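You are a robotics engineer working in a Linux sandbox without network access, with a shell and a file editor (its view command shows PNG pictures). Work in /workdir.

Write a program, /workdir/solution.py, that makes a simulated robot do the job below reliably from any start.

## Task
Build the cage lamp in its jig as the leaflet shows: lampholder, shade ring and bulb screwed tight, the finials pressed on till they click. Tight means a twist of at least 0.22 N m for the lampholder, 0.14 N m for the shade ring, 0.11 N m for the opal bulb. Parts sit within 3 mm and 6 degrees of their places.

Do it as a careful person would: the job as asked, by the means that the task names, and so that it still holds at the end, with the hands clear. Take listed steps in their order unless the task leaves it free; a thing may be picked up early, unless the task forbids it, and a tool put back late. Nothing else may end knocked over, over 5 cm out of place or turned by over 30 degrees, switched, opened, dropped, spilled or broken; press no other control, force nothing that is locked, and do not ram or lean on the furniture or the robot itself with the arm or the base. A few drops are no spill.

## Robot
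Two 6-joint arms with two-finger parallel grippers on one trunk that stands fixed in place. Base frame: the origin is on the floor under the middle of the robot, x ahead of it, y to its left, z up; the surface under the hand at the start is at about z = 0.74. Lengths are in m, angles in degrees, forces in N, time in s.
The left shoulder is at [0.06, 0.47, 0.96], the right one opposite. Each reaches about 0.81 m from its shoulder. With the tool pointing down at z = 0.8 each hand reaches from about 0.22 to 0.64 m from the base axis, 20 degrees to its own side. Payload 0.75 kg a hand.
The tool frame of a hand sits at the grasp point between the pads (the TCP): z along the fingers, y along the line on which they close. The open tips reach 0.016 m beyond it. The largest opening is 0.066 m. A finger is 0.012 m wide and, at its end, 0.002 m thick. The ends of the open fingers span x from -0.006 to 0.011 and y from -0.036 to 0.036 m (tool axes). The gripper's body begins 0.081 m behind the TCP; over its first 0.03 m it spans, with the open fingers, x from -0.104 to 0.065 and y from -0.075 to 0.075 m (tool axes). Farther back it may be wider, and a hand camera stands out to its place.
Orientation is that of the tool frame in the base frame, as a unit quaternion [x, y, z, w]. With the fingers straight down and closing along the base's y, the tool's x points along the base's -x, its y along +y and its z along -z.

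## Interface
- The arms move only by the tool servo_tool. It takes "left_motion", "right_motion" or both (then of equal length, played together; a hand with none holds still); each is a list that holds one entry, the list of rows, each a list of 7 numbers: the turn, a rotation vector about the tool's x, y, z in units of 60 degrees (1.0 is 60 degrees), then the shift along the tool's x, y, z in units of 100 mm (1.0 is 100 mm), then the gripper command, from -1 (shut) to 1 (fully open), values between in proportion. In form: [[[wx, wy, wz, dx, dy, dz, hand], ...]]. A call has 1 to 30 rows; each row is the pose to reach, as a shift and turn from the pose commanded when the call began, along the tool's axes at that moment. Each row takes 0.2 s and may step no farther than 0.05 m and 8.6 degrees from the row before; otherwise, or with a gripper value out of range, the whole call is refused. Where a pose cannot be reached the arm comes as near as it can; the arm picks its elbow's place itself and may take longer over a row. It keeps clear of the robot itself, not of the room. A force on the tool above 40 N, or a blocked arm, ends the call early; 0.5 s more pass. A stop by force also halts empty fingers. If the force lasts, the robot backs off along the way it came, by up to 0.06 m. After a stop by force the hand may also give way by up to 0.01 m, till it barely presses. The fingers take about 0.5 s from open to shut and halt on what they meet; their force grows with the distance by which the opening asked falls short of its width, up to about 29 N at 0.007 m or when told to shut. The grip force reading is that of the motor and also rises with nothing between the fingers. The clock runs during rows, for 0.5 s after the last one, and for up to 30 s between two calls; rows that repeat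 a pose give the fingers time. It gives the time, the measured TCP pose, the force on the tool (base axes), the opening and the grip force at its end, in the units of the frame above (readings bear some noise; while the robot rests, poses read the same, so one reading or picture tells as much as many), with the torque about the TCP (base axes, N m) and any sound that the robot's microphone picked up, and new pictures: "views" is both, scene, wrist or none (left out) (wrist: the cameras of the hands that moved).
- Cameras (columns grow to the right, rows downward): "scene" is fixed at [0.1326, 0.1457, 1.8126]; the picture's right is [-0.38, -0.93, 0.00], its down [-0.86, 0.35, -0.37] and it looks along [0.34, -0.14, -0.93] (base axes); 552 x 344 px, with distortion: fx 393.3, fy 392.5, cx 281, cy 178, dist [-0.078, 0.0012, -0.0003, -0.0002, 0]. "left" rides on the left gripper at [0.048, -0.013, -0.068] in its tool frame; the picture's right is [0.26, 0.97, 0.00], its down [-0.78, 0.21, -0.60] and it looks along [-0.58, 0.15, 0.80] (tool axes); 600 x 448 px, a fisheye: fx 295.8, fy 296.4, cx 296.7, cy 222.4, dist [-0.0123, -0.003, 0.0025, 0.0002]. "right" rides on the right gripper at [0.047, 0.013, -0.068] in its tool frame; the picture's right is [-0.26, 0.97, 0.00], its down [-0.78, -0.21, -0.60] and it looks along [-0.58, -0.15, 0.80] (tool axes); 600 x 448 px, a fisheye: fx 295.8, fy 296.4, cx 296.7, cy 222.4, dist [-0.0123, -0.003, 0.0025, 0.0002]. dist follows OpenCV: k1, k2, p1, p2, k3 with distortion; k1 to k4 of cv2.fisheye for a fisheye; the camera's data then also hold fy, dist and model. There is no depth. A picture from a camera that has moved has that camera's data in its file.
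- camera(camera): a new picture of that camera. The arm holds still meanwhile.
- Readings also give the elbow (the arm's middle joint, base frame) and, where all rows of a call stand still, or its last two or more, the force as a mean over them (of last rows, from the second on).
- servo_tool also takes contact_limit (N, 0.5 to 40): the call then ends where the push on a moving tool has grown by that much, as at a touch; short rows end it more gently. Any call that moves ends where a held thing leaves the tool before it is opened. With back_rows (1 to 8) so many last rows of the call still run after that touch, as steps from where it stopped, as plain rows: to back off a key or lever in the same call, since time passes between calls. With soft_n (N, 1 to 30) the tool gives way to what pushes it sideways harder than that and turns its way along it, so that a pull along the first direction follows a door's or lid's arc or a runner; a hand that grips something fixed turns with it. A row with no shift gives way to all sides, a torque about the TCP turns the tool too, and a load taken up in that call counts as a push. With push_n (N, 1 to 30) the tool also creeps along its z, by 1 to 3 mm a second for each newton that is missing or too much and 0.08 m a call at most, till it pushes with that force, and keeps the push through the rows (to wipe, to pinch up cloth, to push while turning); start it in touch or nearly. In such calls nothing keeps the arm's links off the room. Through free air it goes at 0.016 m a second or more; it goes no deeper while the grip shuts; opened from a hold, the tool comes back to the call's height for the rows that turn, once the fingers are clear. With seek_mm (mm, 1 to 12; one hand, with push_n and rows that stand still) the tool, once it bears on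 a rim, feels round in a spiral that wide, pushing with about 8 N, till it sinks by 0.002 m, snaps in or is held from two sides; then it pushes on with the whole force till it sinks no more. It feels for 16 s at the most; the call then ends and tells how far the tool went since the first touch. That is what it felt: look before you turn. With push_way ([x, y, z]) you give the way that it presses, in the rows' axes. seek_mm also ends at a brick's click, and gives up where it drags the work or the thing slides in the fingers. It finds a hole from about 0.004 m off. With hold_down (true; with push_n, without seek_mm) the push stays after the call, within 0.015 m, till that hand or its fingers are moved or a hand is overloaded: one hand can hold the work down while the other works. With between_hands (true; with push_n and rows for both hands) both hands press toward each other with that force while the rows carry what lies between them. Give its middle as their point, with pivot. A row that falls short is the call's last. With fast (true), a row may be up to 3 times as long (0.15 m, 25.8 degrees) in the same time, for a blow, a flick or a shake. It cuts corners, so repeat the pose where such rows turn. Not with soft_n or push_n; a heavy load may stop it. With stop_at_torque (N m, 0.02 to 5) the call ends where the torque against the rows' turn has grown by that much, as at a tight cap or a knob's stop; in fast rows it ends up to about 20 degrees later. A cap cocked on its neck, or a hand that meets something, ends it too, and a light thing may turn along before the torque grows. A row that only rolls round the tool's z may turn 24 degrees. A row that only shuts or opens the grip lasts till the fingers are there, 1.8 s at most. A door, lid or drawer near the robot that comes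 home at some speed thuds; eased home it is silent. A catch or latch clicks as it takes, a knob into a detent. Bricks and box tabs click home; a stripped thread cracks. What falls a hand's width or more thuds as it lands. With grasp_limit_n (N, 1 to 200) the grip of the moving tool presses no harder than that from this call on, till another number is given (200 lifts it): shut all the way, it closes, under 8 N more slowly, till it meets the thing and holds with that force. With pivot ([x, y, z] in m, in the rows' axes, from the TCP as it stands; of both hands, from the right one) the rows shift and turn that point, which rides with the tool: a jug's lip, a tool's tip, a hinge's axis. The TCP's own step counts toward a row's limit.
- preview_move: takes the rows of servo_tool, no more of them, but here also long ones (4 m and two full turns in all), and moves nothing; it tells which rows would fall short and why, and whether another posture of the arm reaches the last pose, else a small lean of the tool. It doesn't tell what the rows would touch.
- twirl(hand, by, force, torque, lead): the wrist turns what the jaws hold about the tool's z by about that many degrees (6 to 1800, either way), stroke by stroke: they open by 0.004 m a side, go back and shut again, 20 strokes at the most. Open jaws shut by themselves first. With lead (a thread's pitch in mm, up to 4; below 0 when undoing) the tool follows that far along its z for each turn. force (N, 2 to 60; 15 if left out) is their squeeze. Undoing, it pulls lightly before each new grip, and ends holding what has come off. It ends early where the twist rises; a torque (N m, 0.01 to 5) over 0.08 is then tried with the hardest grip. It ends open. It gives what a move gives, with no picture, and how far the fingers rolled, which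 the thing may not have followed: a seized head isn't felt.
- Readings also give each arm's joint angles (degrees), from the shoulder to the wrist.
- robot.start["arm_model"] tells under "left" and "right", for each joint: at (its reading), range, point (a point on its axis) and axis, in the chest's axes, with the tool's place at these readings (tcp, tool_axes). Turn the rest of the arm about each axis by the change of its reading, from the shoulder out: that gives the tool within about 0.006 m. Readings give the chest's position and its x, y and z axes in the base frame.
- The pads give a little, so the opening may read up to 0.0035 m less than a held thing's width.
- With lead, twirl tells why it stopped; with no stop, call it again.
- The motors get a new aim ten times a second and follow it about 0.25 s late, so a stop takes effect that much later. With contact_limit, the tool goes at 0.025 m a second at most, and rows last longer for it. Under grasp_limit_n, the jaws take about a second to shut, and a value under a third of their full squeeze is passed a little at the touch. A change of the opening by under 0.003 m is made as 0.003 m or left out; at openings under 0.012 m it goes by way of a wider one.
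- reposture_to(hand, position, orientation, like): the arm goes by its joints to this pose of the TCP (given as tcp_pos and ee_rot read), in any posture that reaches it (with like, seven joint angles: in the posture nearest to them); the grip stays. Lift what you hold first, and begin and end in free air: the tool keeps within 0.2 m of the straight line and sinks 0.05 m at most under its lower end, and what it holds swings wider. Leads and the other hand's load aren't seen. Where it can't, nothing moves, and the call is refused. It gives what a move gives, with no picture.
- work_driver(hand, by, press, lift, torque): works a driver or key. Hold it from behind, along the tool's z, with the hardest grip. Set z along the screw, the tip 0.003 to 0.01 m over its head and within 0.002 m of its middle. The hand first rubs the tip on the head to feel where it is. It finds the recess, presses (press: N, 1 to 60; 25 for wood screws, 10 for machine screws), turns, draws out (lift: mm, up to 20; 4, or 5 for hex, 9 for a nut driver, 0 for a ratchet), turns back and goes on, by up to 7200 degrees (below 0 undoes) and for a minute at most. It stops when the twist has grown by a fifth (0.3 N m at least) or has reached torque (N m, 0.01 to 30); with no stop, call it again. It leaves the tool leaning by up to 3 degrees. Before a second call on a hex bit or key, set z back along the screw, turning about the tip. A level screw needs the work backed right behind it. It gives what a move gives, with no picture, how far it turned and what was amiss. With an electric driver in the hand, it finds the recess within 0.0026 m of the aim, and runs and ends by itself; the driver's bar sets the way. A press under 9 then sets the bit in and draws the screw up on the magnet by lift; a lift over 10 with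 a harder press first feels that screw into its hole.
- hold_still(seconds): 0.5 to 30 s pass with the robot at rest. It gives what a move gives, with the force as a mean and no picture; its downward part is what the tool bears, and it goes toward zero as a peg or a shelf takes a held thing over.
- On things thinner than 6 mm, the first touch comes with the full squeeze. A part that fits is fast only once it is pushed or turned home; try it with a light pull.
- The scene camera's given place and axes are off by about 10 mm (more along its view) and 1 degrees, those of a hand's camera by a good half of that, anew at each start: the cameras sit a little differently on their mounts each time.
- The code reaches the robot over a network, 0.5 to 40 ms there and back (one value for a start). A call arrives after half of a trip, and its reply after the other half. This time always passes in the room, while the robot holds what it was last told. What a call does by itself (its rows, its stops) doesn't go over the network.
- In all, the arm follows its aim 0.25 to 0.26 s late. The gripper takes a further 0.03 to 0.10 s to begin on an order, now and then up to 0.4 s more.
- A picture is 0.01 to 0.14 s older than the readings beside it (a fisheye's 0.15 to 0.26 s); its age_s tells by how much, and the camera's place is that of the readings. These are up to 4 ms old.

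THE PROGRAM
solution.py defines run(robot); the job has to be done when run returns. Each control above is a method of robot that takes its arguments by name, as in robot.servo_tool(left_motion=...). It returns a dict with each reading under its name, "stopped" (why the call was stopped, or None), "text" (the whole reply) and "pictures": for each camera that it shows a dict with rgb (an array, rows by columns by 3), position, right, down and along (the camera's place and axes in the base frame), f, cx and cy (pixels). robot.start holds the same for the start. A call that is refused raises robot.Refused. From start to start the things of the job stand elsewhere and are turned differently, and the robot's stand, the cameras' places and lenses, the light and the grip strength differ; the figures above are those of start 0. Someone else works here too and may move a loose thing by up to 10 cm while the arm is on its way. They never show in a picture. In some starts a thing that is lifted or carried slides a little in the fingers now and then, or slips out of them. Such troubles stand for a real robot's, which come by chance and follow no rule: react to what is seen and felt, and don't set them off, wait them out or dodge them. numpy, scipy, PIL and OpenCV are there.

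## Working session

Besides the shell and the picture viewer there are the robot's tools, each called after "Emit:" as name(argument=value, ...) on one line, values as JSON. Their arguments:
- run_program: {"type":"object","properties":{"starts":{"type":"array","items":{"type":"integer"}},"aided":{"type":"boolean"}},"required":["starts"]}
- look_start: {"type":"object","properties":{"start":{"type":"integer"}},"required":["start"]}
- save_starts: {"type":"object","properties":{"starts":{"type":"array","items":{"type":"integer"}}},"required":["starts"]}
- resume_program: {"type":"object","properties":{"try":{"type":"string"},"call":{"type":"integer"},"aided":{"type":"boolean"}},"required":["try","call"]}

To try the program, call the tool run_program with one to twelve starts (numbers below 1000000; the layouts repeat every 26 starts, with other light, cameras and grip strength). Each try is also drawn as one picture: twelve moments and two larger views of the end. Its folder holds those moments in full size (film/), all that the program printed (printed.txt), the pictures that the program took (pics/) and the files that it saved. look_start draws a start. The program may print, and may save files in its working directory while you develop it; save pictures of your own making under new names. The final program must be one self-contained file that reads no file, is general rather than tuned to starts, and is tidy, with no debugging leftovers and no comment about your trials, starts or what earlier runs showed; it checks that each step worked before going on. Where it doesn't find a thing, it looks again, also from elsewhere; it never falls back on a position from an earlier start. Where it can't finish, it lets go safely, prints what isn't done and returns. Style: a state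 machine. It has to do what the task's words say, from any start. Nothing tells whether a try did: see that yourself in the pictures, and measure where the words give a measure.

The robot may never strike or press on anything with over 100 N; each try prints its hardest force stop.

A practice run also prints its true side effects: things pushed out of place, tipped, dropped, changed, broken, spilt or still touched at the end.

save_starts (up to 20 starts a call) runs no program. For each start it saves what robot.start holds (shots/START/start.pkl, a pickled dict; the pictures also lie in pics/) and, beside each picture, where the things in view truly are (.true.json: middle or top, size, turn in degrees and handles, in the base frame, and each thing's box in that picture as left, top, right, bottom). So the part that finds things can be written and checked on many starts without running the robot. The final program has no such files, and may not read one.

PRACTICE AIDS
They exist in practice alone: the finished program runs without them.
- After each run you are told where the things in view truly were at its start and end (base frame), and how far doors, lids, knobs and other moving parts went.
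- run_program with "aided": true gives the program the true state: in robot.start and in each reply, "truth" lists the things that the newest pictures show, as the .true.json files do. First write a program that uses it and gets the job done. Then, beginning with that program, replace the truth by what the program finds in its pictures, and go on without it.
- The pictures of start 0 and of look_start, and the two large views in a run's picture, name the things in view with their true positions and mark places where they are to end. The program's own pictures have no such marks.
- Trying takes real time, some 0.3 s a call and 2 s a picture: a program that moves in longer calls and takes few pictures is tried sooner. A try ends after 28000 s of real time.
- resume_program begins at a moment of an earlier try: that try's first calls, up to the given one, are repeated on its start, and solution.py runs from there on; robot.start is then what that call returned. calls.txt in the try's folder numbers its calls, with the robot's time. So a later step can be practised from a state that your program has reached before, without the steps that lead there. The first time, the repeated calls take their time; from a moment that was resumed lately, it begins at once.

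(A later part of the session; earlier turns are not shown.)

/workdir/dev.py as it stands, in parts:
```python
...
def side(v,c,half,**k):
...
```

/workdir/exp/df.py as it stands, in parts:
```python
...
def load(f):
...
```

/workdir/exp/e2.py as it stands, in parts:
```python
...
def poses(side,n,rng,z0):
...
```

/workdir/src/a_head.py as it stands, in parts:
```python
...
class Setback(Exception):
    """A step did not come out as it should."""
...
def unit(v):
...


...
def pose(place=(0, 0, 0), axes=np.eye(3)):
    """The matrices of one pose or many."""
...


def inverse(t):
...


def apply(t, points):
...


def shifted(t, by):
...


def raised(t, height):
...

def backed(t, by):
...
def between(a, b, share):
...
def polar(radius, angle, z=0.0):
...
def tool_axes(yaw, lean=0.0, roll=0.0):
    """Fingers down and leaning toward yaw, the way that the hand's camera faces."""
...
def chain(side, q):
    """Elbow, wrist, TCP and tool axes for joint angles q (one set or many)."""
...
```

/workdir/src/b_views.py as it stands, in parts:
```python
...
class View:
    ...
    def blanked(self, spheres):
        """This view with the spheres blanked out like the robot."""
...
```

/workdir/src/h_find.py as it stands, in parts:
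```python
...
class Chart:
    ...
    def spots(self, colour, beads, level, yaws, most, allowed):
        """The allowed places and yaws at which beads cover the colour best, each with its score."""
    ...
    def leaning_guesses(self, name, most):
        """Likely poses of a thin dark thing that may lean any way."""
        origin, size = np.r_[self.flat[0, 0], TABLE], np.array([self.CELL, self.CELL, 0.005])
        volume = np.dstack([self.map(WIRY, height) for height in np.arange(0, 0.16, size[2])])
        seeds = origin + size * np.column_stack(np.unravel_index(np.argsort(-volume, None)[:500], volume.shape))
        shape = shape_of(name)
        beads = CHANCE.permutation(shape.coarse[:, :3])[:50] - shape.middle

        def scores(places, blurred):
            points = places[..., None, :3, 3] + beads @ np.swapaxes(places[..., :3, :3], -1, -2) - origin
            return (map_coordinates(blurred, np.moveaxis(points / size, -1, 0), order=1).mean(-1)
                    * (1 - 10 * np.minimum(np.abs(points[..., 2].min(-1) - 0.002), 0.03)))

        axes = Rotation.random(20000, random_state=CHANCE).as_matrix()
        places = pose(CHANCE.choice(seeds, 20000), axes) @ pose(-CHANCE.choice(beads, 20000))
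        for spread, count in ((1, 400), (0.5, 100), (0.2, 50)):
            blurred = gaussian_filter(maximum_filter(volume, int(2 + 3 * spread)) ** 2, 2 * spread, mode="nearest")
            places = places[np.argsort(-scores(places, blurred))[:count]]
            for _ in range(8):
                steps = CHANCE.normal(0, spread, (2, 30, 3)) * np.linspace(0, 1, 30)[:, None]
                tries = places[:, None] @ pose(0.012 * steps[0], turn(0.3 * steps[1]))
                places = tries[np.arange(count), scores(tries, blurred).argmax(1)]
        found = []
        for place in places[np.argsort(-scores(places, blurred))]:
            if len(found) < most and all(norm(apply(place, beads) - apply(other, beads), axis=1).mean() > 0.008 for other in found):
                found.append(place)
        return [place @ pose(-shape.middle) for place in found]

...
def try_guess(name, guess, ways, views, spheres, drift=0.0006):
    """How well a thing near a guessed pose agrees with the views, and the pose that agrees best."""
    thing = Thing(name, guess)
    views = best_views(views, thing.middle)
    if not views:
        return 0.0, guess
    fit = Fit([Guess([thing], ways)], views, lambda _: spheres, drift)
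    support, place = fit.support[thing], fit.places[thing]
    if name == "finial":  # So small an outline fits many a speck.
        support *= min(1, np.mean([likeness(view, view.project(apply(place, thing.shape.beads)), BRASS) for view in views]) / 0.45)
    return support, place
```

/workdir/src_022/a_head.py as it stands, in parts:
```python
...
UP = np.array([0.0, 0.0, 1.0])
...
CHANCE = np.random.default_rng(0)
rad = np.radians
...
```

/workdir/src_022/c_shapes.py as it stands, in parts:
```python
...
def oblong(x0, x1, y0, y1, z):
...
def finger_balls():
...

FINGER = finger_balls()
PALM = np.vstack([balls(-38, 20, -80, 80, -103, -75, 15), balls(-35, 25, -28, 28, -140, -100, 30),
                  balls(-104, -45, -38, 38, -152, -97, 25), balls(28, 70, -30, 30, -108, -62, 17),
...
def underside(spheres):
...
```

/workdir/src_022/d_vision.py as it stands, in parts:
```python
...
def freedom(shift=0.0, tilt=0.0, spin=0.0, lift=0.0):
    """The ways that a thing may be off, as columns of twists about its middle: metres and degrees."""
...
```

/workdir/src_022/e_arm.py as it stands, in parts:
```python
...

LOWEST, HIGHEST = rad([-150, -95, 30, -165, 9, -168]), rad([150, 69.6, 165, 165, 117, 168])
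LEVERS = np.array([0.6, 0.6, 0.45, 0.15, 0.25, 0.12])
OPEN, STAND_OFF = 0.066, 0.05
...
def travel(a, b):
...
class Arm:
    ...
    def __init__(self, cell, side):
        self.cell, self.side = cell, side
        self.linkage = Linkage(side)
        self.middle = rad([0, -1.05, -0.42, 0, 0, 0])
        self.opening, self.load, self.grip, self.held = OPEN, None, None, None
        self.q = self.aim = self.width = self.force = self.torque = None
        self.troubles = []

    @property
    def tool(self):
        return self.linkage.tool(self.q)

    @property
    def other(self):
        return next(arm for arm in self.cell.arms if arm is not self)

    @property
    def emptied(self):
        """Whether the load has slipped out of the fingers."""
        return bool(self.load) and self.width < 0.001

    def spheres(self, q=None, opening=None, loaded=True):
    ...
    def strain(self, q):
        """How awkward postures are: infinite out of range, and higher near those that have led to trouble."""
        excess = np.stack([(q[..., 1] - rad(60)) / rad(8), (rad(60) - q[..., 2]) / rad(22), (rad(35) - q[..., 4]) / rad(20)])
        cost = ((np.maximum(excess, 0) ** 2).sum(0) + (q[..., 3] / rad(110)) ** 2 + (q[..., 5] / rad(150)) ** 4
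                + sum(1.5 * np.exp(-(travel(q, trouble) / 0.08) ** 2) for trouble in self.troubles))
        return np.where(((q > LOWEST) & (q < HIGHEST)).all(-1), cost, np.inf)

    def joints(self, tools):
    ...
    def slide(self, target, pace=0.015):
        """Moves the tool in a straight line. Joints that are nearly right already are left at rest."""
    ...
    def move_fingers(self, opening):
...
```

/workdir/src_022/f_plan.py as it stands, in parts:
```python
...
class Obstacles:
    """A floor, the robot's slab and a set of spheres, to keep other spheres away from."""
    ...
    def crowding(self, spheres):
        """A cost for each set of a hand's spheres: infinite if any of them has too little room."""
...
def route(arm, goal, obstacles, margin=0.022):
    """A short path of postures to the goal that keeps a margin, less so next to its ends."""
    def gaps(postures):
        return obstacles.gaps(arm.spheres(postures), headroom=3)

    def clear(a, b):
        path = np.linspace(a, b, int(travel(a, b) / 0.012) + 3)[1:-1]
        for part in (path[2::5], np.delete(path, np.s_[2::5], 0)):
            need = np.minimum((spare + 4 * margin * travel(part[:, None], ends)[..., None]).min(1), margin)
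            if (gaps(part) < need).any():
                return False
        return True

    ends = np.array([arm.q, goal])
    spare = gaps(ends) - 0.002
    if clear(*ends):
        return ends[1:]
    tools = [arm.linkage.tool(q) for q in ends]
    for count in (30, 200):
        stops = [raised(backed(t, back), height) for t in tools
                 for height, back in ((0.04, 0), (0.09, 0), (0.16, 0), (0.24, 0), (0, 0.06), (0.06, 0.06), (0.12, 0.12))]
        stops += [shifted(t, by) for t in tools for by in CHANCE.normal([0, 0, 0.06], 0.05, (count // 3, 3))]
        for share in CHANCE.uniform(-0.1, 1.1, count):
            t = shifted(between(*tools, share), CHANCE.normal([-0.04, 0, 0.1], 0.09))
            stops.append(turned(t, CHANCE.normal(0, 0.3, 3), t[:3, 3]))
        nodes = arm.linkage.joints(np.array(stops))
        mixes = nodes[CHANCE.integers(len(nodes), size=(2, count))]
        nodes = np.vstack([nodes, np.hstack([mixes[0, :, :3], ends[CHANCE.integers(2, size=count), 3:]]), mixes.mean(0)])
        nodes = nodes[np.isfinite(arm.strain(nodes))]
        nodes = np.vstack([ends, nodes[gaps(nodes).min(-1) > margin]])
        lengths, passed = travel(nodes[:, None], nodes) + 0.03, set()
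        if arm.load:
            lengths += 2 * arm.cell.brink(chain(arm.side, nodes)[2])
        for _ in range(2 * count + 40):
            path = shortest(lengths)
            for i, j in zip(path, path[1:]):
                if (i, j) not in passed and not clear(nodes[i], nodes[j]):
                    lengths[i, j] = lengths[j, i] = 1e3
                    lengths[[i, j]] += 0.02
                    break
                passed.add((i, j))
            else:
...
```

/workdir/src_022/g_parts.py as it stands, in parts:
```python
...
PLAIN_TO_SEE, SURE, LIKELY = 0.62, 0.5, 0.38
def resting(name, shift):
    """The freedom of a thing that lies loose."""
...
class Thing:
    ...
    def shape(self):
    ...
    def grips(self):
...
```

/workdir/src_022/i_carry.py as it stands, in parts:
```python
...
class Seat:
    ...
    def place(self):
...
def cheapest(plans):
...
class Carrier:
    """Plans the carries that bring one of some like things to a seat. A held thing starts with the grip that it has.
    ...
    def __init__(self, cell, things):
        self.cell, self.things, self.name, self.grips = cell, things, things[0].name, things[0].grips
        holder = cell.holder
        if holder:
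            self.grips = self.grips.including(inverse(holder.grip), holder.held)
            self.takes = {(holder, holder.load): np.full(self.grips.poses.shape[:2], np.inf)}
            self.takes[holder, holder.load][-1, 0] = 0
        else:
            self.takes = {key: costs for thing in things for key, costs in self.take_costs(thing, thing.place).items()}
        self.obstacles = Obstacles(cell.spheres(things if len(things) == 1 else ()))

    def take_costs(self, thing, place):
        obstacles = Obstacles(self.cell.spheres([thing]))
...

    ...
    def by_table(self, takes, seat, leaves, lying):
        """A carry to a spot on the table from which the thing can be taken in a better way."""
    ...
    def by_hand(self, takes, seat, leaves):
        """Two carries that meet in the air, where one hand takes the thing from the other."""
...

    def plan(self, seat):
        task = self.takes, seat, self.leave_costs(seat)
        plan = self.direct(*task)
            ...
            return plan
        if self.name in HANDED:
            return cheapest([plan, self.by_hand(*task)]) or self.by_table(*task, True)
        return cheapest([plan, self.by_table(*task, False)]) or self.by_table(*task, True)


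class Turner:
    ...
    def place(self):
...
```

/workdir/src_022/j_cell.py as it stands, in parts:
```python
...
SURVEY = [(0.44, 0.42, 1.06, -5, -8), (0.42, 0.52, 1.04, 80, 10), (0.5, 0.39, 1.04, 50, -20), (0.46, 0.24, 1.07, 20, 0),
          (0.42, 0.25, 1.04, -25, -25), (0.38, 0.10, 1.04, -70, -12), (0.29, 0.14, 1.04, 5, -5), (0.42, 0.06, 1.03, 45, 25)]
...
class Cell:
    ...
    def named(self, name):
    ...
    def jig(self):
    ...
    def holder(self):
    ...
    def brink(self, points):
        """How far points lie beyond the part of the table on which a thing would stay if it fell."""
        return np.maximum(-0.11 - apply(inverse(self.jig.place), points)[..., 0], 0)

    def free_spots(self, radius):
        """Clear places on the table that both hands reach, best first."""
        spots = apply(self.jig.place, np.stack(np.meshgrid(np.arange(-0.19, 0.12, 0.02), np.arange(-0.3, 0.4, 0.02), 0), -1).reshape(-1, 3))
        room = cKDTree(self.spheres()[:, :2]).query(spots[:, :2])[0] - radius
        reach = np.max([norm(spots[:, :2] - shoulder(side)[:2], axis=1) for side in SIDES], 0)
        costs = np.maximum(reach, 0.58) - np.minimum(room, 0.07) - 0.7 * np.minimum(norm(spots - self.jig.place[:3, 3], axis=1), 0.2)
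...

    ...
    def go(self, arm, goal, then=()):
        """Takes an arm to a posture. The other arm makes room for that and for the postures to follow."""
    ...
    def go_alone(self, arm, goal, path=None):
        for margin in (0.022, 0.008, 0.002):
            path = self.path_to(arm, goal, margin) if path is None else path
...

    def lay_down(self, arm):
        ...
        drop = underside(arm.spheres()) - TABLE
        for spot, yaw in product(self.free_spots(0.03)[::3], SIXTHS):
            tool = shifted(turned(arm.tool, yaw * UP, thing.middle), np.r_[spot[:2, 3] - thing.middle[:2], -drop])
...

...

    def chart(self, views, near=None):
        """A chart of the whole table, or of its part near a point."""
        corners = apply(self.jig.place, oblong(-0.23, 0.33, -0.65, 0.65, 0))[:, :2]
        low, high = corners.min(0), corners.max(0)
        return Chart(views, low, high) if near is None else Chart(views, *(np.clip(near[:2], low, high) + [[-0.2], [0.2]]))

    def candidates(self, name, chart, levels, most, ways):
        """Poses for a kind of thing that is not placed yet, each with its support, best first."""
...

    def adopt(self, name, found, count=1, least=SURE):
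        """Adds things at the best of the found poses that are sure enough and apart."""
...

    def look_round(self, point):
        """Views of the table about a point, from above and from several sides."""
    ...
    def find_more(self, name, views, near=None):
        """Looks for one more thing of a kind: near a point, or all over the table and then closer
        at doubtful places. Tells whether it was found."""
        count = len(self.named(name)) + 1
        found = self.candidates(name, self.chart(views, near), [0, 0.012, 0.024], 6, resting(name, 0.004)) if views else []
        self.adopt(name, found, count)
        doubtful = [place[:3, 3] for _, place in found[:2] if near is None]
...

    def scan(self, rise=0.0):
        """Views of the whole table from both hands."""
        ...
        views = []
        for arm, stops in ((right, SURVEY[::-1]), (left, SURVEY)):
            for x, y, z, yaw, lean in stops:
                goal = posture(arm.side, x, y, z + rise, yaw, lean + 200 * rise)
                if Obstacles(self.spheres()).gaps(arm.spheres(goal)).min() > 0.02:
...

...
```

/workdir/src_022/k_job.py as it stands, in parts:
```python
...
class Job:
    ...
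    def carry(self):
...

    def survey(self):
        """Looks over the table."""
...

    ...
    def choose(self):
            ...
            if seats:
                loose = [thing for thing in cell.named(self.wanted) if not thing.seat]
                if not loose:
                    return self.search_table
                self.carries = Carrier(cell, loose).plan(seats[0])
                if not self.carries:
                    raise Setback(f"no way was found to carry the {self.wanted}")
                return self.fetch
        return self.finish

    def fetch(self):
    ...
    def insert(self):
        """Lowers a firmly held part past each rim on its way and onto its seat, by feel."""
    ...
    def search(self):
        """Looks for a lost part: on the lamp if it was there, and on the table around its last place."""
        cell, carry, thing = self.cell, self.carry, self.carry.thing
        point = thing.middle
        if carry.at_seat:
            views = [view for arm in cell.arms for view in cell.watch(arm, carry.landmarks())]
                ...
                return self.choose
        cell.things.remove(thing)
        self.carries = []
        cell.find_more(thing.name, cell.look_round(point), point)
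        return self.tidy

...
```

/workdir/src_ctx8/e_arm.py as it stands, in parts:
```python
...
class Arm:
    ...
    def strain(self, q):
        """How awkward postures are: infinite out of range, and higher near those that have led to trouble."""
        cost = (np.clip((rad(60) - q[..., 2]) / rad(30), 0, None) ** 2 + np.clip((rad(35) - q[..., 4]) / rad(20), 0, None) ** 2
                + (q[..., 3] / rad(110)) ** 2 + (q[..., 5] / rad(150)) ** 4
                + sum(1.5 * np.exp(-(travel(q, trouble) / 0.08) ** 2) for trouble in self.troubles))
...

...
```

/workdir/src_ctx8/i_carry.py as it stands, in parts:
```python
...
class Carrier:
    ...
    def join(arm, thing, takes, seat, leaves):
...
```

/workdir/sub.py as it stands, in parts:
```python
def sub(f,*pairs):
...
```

View /workdir/v/a.png

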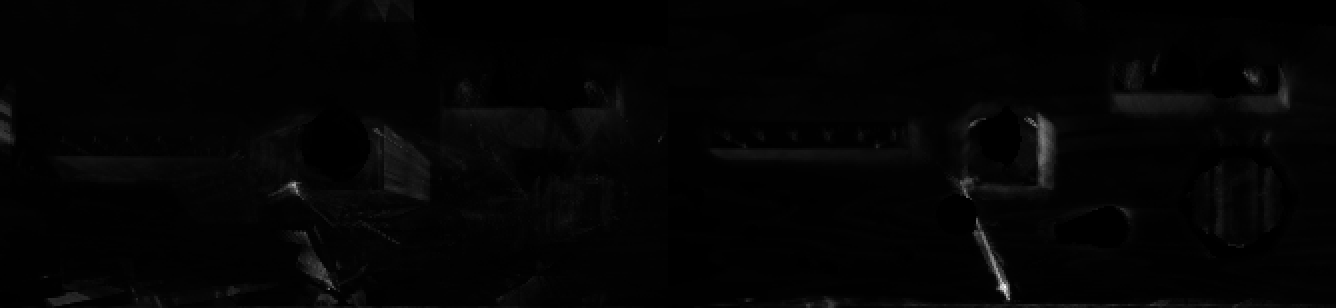

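```bash
cd /workdir; export OMP_NUM_THREADS=1; python - <<'E'
from sub import sub
sub('src/h_find.py','np.arange(0, 0.16, size[2])','np.arange(0, 0.3, size[2])')
sub('src/e_arm.py','rad([-150, -95, 30, -165, 9, -168]), rad([150, 69.6, 165, 165, 117, 168])','rad([-150, -95, 30, -165, 9, -173]), rad([150, 69.6, 165, 165, 117, 173])',
'''(rad(35) - q[..., 4]) / rad(20)])''','''(rad(35) - q[..., 4]) / rad(20),
                           (np.abs(q[..., 5]) - rad(163)) / rad(5)])''')
sub('src/f_plan.py','''    """A short path of postures to the goal that keeps a margin, less so next to its ends."""
    def gaps(postures):
        return obstacles.gaps(arm.spheres(postures), headroom=3)

    def clear(a, b):
        path = np.linspace(a, b, int(travel(a, b) / 0.012) + 3)[1:-1]
''','''    """A short path of postures to the goal that keeps a margin, less so next to its ends.
    With the full margin, it also keeps a load over the table."""
    def gaps(postures):
        return obstacles.gaps(arm.spheres(postures), headroom=3)

    def brink(postures):
        return arm.cell.brink(chain(arm.side, postures)[2]) if arm.load else np.zeros(len(postures))

    def clear(a, b):
        path = np.linspace(a, b, int(travel(a, b) / 0.012) + 3)[1:-1]
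        if margin > 0.02 and brink(path).max() > brink(ends).max() + 0.06:
            return False
''','''        lengths, passed = travel(nodes[:, None], nodes) + 0.03, set()
        if arm.load:
            lengths += 2 * arm.cell.brink(chain(arm.side, nodes)[2])
''','''        lengths, passed = travel(nodes[:, None], nodes) + 0.03 + 2 * brink(nodes), set()
''')
sub('src/j_cell.py','''        return np.maximum(-0.11 - apply(inverse(self.jig.place), points)[..., 0], 0)
''','''        x, y, _ = np.moveaxis(apply(inverse(self.jig.place), points), -1, 0)
        return np.maximum(-0.11 - x, np.abs(y) - 0.45).clip(0)
''','''        room = cKDTree(self.spheres()[:, :2]).query(spots[:, :2])[0] - radius
''','''        room = np.minimum(cKDTree(self.spheres()[:, :2]).query(spots[:, :2])[0], 0.11 - self.brink(spots) + 0.02) - radius
''','for margin in (0.022, 0.008, 0.002):','for margin in (0.022, 0.018, 0.008, 0.002):',
'self.free_spots(0.03)[::3]','self.free_spots(min(thing.shape.radius, 0.06))[::3]',
'''        corners = apply(self.jig.place, oblong(-0.23, 0.33, -0.65, 0.65, 0))[:, :2]
''','''        corners = apply(self.jig.place, oblong(*bounds, 0))[:, :2]
''','''    def chart(self, views, near=None):
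        """A chart of the whole table, or of its part near a point."""''','''    def chart(self, views, near=None, bounds=(-0.23, 0.33, -0.65, 0.65)):
        """A chart of the table within bounds about the jig, or of its part near a point."""''',
'''    def adopt(self, name''','''    def leaning(self, name, views, near, places):
        """Poses, each with its support, for a kind of thing that may lean on others: like some given places or,
        if it is thin and dark, any. So much freedom fits by chance, and it takes some of the support away."""
        spheres, ways = self.spheres(), freedom(0.003, 3.5, 3.5, 0.003)
        if name in ("rib", "hoop"):
            known = self.spheres(self.named("racks") + [self.jig])
            chart = self.chart([view.blanked(known) for view in views], near, (-0.23, 0.22, -0.5, 0.52))
            places = places + chart.leaning_guesses(name, 6)
        found = [try_guess(name, try_guess(name, place, ways, views, spheres)[1], ways, views, spheres) for place in places]
        return [(support - 0.12, place) for support, place in found]

    def adopt(self, name''','''        count = len(self.named(name)) + 1
        found = self.candidates(name, self.chart(views, near), [0, 0.012, 0.024], 6, resting(name, 0.004)) if views else []
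''','''        if not views:
            return False
        count = len(self.named(name)) + 1
        found = self.candidates(name, self.chart(views, near), [0, 0.012, 0.024], 6, resting(name, 0.004))
        if all(support < PLAIN_TO_SEE for support, _ in found):
            found = sorted(found + self.leaning(name, views, near, [place for _, place in found[:3]]), key=lambda fit: -fit[0])
''','''    def scan(self, rise=0.0):''','''    def relocate(self, thing):
        """Forgets a thing and looks for it anew: around its last place, and failing that all over the table."""
        self.things.remove(thing)
        if not self.find_more(thing.name, self.look_round(thing.middle), thing.middle):
            self.find_more(thing.name, self.scan(0.04))

    def scan(self, rise=0.0):''','''        for arm, stops in ((right, SURVEY[::-1]), (left, SURVEY)):
''','''        for arm, stops in ((right, SURVEY[::-1]), (left, SURVEY)):
            arm.opening = OPEN
''')
sub('src/i_carry.py','''            self.takes = {(holder, holder.load): np.full(self.grips.poses.shape[:2], np.inf)}
            self.takes[holder, holder.load][-1, 0] = 0
''','''            self.takes = self.held(holder, holder.load, inverse(holder.grip))
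''','''    def take_costs(self, thing, place):''','''    def held(self, arm, thing, hold):
        """Costs that leave no choice but the grip that an arm has."""
        return {(arm, thing): np.where((self.grips.poses == hold).all((2, 3)), 0, np.inf)}

    def take_costs(self, thing, place):''','''    def plan(self, seat):''','''    def by_both_hands(self, takes, seat, leaves):
        """Three carries: the other hand holds the thing, best about its middle, while the first one takes it anew."""
        costs = np.abs(self.grips.costs - 0.8)[:, None] + np.zeros(len(self.grips.turns))
        there = self.by_hand(takes, seat, dict.fromkeys(leaves, costs))
        back = there and self.by_hand(self.held(there[1].arm, there[1].thing, there[1].hold), seat, leaves)
        return back and there[:1] + back

    def plan(self, seat):''','''            return cheapest([plan, self.by_hand(*task)]) or self.by_table(*task, True)
        return cheapest([plan, self.by_table(*task, False)]) or self.by_table(*task, True)
''','''            return cheapest([plan, self.by_hand(*task)]) or self.by_both_hands(*task) or self.by_table(*task, True)
        return cheapest([plan, self.by_table(*task, False)]) or self.by_table(*task, True) or self.by_hand(*task)

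    def push(self):
        """An arm and the tool poses between which its shut fingers push the thing to where it is easier to take."""
        thing, spheres = self.things[0], self.things[0].spheres()
        others, itself = Obstacles(self.cell.spheres([thing])), Obstacles(spheres, 0)
        snug = min(others.gaps(spheres + [0, 0, 0.004, 0]).min(), 0.002) - 0.001
        ways = [way for way in polar([[0.03], [0.07]], rad(np.arange(0, 360, 20))).reshape(-1, 3)
                if others.gaps(spheres + np.c_[np.linspace(0, way, 8) + 0.004 * UP, np.zeros(8)][:, None]).min() > snug]

        def cost_after(way):
            take = min(costs.min() for costs in self.take_costs(thing, shifted(thing.place, way)).values())
            return min(take, 8) + 30 * self.cell.brink(thing.middle + way) - 40 * others.gaps(spheres + np.r_[way + 0.03 * UP, 0]).mean()

        for way in sorted(ways, key=cost_after):
            ahead, beside = ((spheres[:, :3] - thing.middle) @ unit(v) for v in (way, np.cross(way, UP)))
            rear = np.r_[spheres[np.argmin(ahead + 4 * np.abs(beside)), :2], underside(spheres) + 0.004]
            axes = tool_axes(*CHANCE.uniform([-np.pi, -0.8, -1.5], [np.pi, 1.2, 1.5], (500, 3)).T)
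            starts = pose(rear - CHANCE.uniform(0.008, 0.02, (500, 1)) * unit(way) - axes @ FINGERTIP, axes)
            options = []
            for arm in self.cell.arms:
                postures = arm.linkage.joints(np.array([backed(starts, STAND_OFF), *shifted(starts, np.linspace(0, way, 4)[:, None])]))
                for k in np.flatnonzero(arm.strain(postures).max(0) < 3):
                    hands = arm.spheres(postures[:, k], 0)
                    if np.ptp(postures[:, k], axis=0).max() < 1 and itself.gaps(hands[:2]).min() > 0.003:
                        options.append((arm.strain(postures[:, k]).max() + others.crowding(hands).max(), arm, starts[k]))
            cost, arm, start = min(options, key=lambda option: option[0], default=(np.inf, None, None))
            if np.isfinite(cost):
                return arm, start, shifted(start, way + 0.008 * unit(way))
        raise Setback(f"no way was found to take the {self.name}")
''')
sub('src/c_shapes.py','FINGER = finger_balls()\n','FINGER, FINGERTIP = finger_balls(), np.array([0.003, 0, 0.016])\n')
sub('src/k_job.py','''                loose = [thing for thing in cell.named(self.wanted) if not thing.seat]
                if not loose:
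                    return self.search_table
                self.carries = Carrier(cell, loose).plan(seats[0])
                if not self.carries:
                    raise Setback(f"no way was found to carry the {self.wanted}")
                return self.fetch
        return self.finish
''','''                if not self.loose:
                    return self.search_table
                fallen = [thing for thing in self.loose if thing.name == "rib" and thing.place[2, 2] < 0.95]
                self.carries = fallen and Carrier(cell, fallen).plan(seats[0]) or Carrier(cell, self.loose).plan(seats[0])
                return self.fetch if self.carries else self.nudge
        return self.finish

    def nudge(self):
        """Pushes a part along the table that cannot be taken where it lies, and looks where it has gone."""
        cell, thing = self.cell, self.loose[0]
        arm, start, end = Carrier(cell, [thing]).push()
        arm.move_fingers(0)
        cell.go(arm, arm.joints(backed(start, STAND_OFF)), arm.joints([start, end]))
        with suppress(Stopped):
            for tool in (start, end):
                arm.slide(raised(tool, -0.004), 0.008)
        arm.slide(backed(between(arm.tool, start, 0.1), STAND_OFF))
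        thing.place = shifted(thing.place, (end - start)[:3, 3])
        cell.relocate(thing)
        raise Setback(f"the {thing.name} had to be pushed into the open")
''','''    def survey(self):''','''    @property
    def loose(self):
        """The parts of the wanted kind that are not fitted yet."""
        return [thing for thing in self.cell.named(self.wanted) if not thing.seat]

    def survey(self):''','''        point = thing.middle
        if carry.at_seat:''','''        place = thing.place
        if carry.at_seat:''','''        cell.things.remove(thing)
        self.carries = []
        cell.find_more(thing.name, cell.look_round(point), point)
''','''        thing.place, self.carries = place, []
        cell.relocate(thing)
''','Looks for a lost part: on the lamp if it was there, and on the table around its last place.','Looks for a lost part: on the lamp if it was there, and then on the table.')
E
cat > exp/push.py <<'E'
import sys; sys.path.insert(0,'/workdir/exp')
from df import *
for kind in sys.argv[1:]:
    out=[]
    for f in sorted(glob.glob('/workdir/v/drop/%s_*'%kind)):
        job,t=load(f); c=job.cell; t0=time.time(); s=f[:-4].split(kind)[1][1:]
        if np.isfinite(min(v.min() for v in Carrier(c,[t]).takes.values())): continue
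        s+='(%.0f,%.0f)'%tuple(1e3*(t.middle-c.jig.middle)[:2])
        for k in range(3):
            try: arm,a,b=Carrier(c,[t]).push()
            except Setback: s+=' NOPUSH'; break
            t.place=shifted(t.place,(b-a)[:3,3]*.85); take=min(v.min() for v in Carrier(c,[t]).takes.values())
            s+=' %s%d>%.1f'%(arm.side[0],np.degrees(np.arccos(-a[2,2])),take)
            if np.isfinite(take): break
        out.append(s+'/%.0fs'%(time.time()-t0))
    print(kind,' | '.join(out),flush=True)
E
(timeout 550 python exp/push.py finial sleeve > v/p1.txt 2>&1 &) ; timeout 550 python exp/push.py rib cordgrip; cat v/p1.txt
```

```text
rib 0_4_2(161,174) NOPUSH/2s | 1_1_1(103,-73) r13>inf r22>inf NOPUSH/4s | 1_1_2(101,327) NOPUSH/7s | 1_1_3(127,283) NOPUSH/6s | 1_4_1(147,220) NOPUSH/4s | 50_4_1(102,81) l13>inf l6>inf l16>inf/16s | 50_4_3(111,156) l12>3.8/3s | 7_1_0(44,114) NOPUSH/1s | 7_1_1(126,403) l12>inf l17>inf l16>inf/7s | 7_4_1(90,226) NOPUSH/2s | 7_4_2(85,11) r10>inf NOPUSH/3s | 7_4_3(139,257) NOPUSH/1s | 8_1_2(85,-35) NOPUSH/3s | 8_1_3(201,139) NOPUSH/3s
cordgrip 1_1_1(54,-70) NOPUSH/2s | 1_1_2(45,-148) r29>inf r25>inf r29>inf/6s | 7_1_0(53,-197) r20>2.1/3s | 8_1_0(142,67) l25>inf l35>inf NOPUSH/8s | 8_1_2(155,-165) NOPUSH/1s
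```

```bash
cd /workdir; wc -l src/*.py; cat v/p1.txt | tail -30; ls exp runs | head -120
```

```text
   164 src/a_head.py
   235 src/b_views.py
   172 src/c_shapes.py
   192 src/d_vision.py
   219 src/e_arm.py
   181 src/f_plan.py
   110 src/g_parts.py
   141 src/h_find.py
   395 src/i_carry.py
   301 src/j_cell.py
   330 src/k_job.py
  2440 total
finial 1_4_0(121,-9) NOPUSH/2s | 50_1_0(-83,-24) NOPUSH/18s | 50_1_1(-105,-57) r13>inf r34>inf r12>8.9/41s | 50_1_3(-98,5) NOPUSH/24s | 7_1_0(-93,47) r19>inf l33>inf r35>3.4/29s
exp:
base.py
cfg.py
cover.py
cover2.py
df.py
drop_test.py
drops.py
e1.py
e2.py
e3.py
edge.py
fin.py
fin2.py
fin3.py
goes.py
hoop_test.py
hp.py
ld.py
lean.py
lean2.py
ly.py
ly2.py
m1.py
m2.py
m3.py
mos.py
pm.sh
push.py
rec.py
s1.py
sf.py
sl.py
slip.py
slip2.py
sup.py
t1.py
t_dbg.py
t_doubt.py
t_far.py
t_fin.py
t_find.py
t_ghost.py
t_learn.py
t_rib.py
t_ribshape.py
t_s20.py
t_take.py
t_yaw.py
tl.py
trunk.py
trunk2.py
trunk3.py
tw.py
x_screw.py
x_strip.py

runs:
003_start0
004_start0
005_start0
006_start0
006_start5
007_start0
007_start10
007_start16
007_start19
007_start2
007_start21
007_start23
007_start3
007_start4
007_start7
007_start8
007_start9
008_start0
008_start10
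008_start19
008_start4
009_start10
009_start4
010_start4
011_start0
011_start10
011_start21
011_start4
012_start0
013_start0
014_start0
014_start10
014_start4
014_start8
015_start1
015_start11
015_start12
015_start13
015_start14
015_start15
015_start17
015_start18
015_start20
015_start22
015_start5
015_start6
016_start0
016_start11
016_start17
016_start21
017_start0
017_start14
017_start15
017_start17
018_start35
018_start40
018_start46
018_start47
019_start42
019_start50
019_start51
019_start58
```

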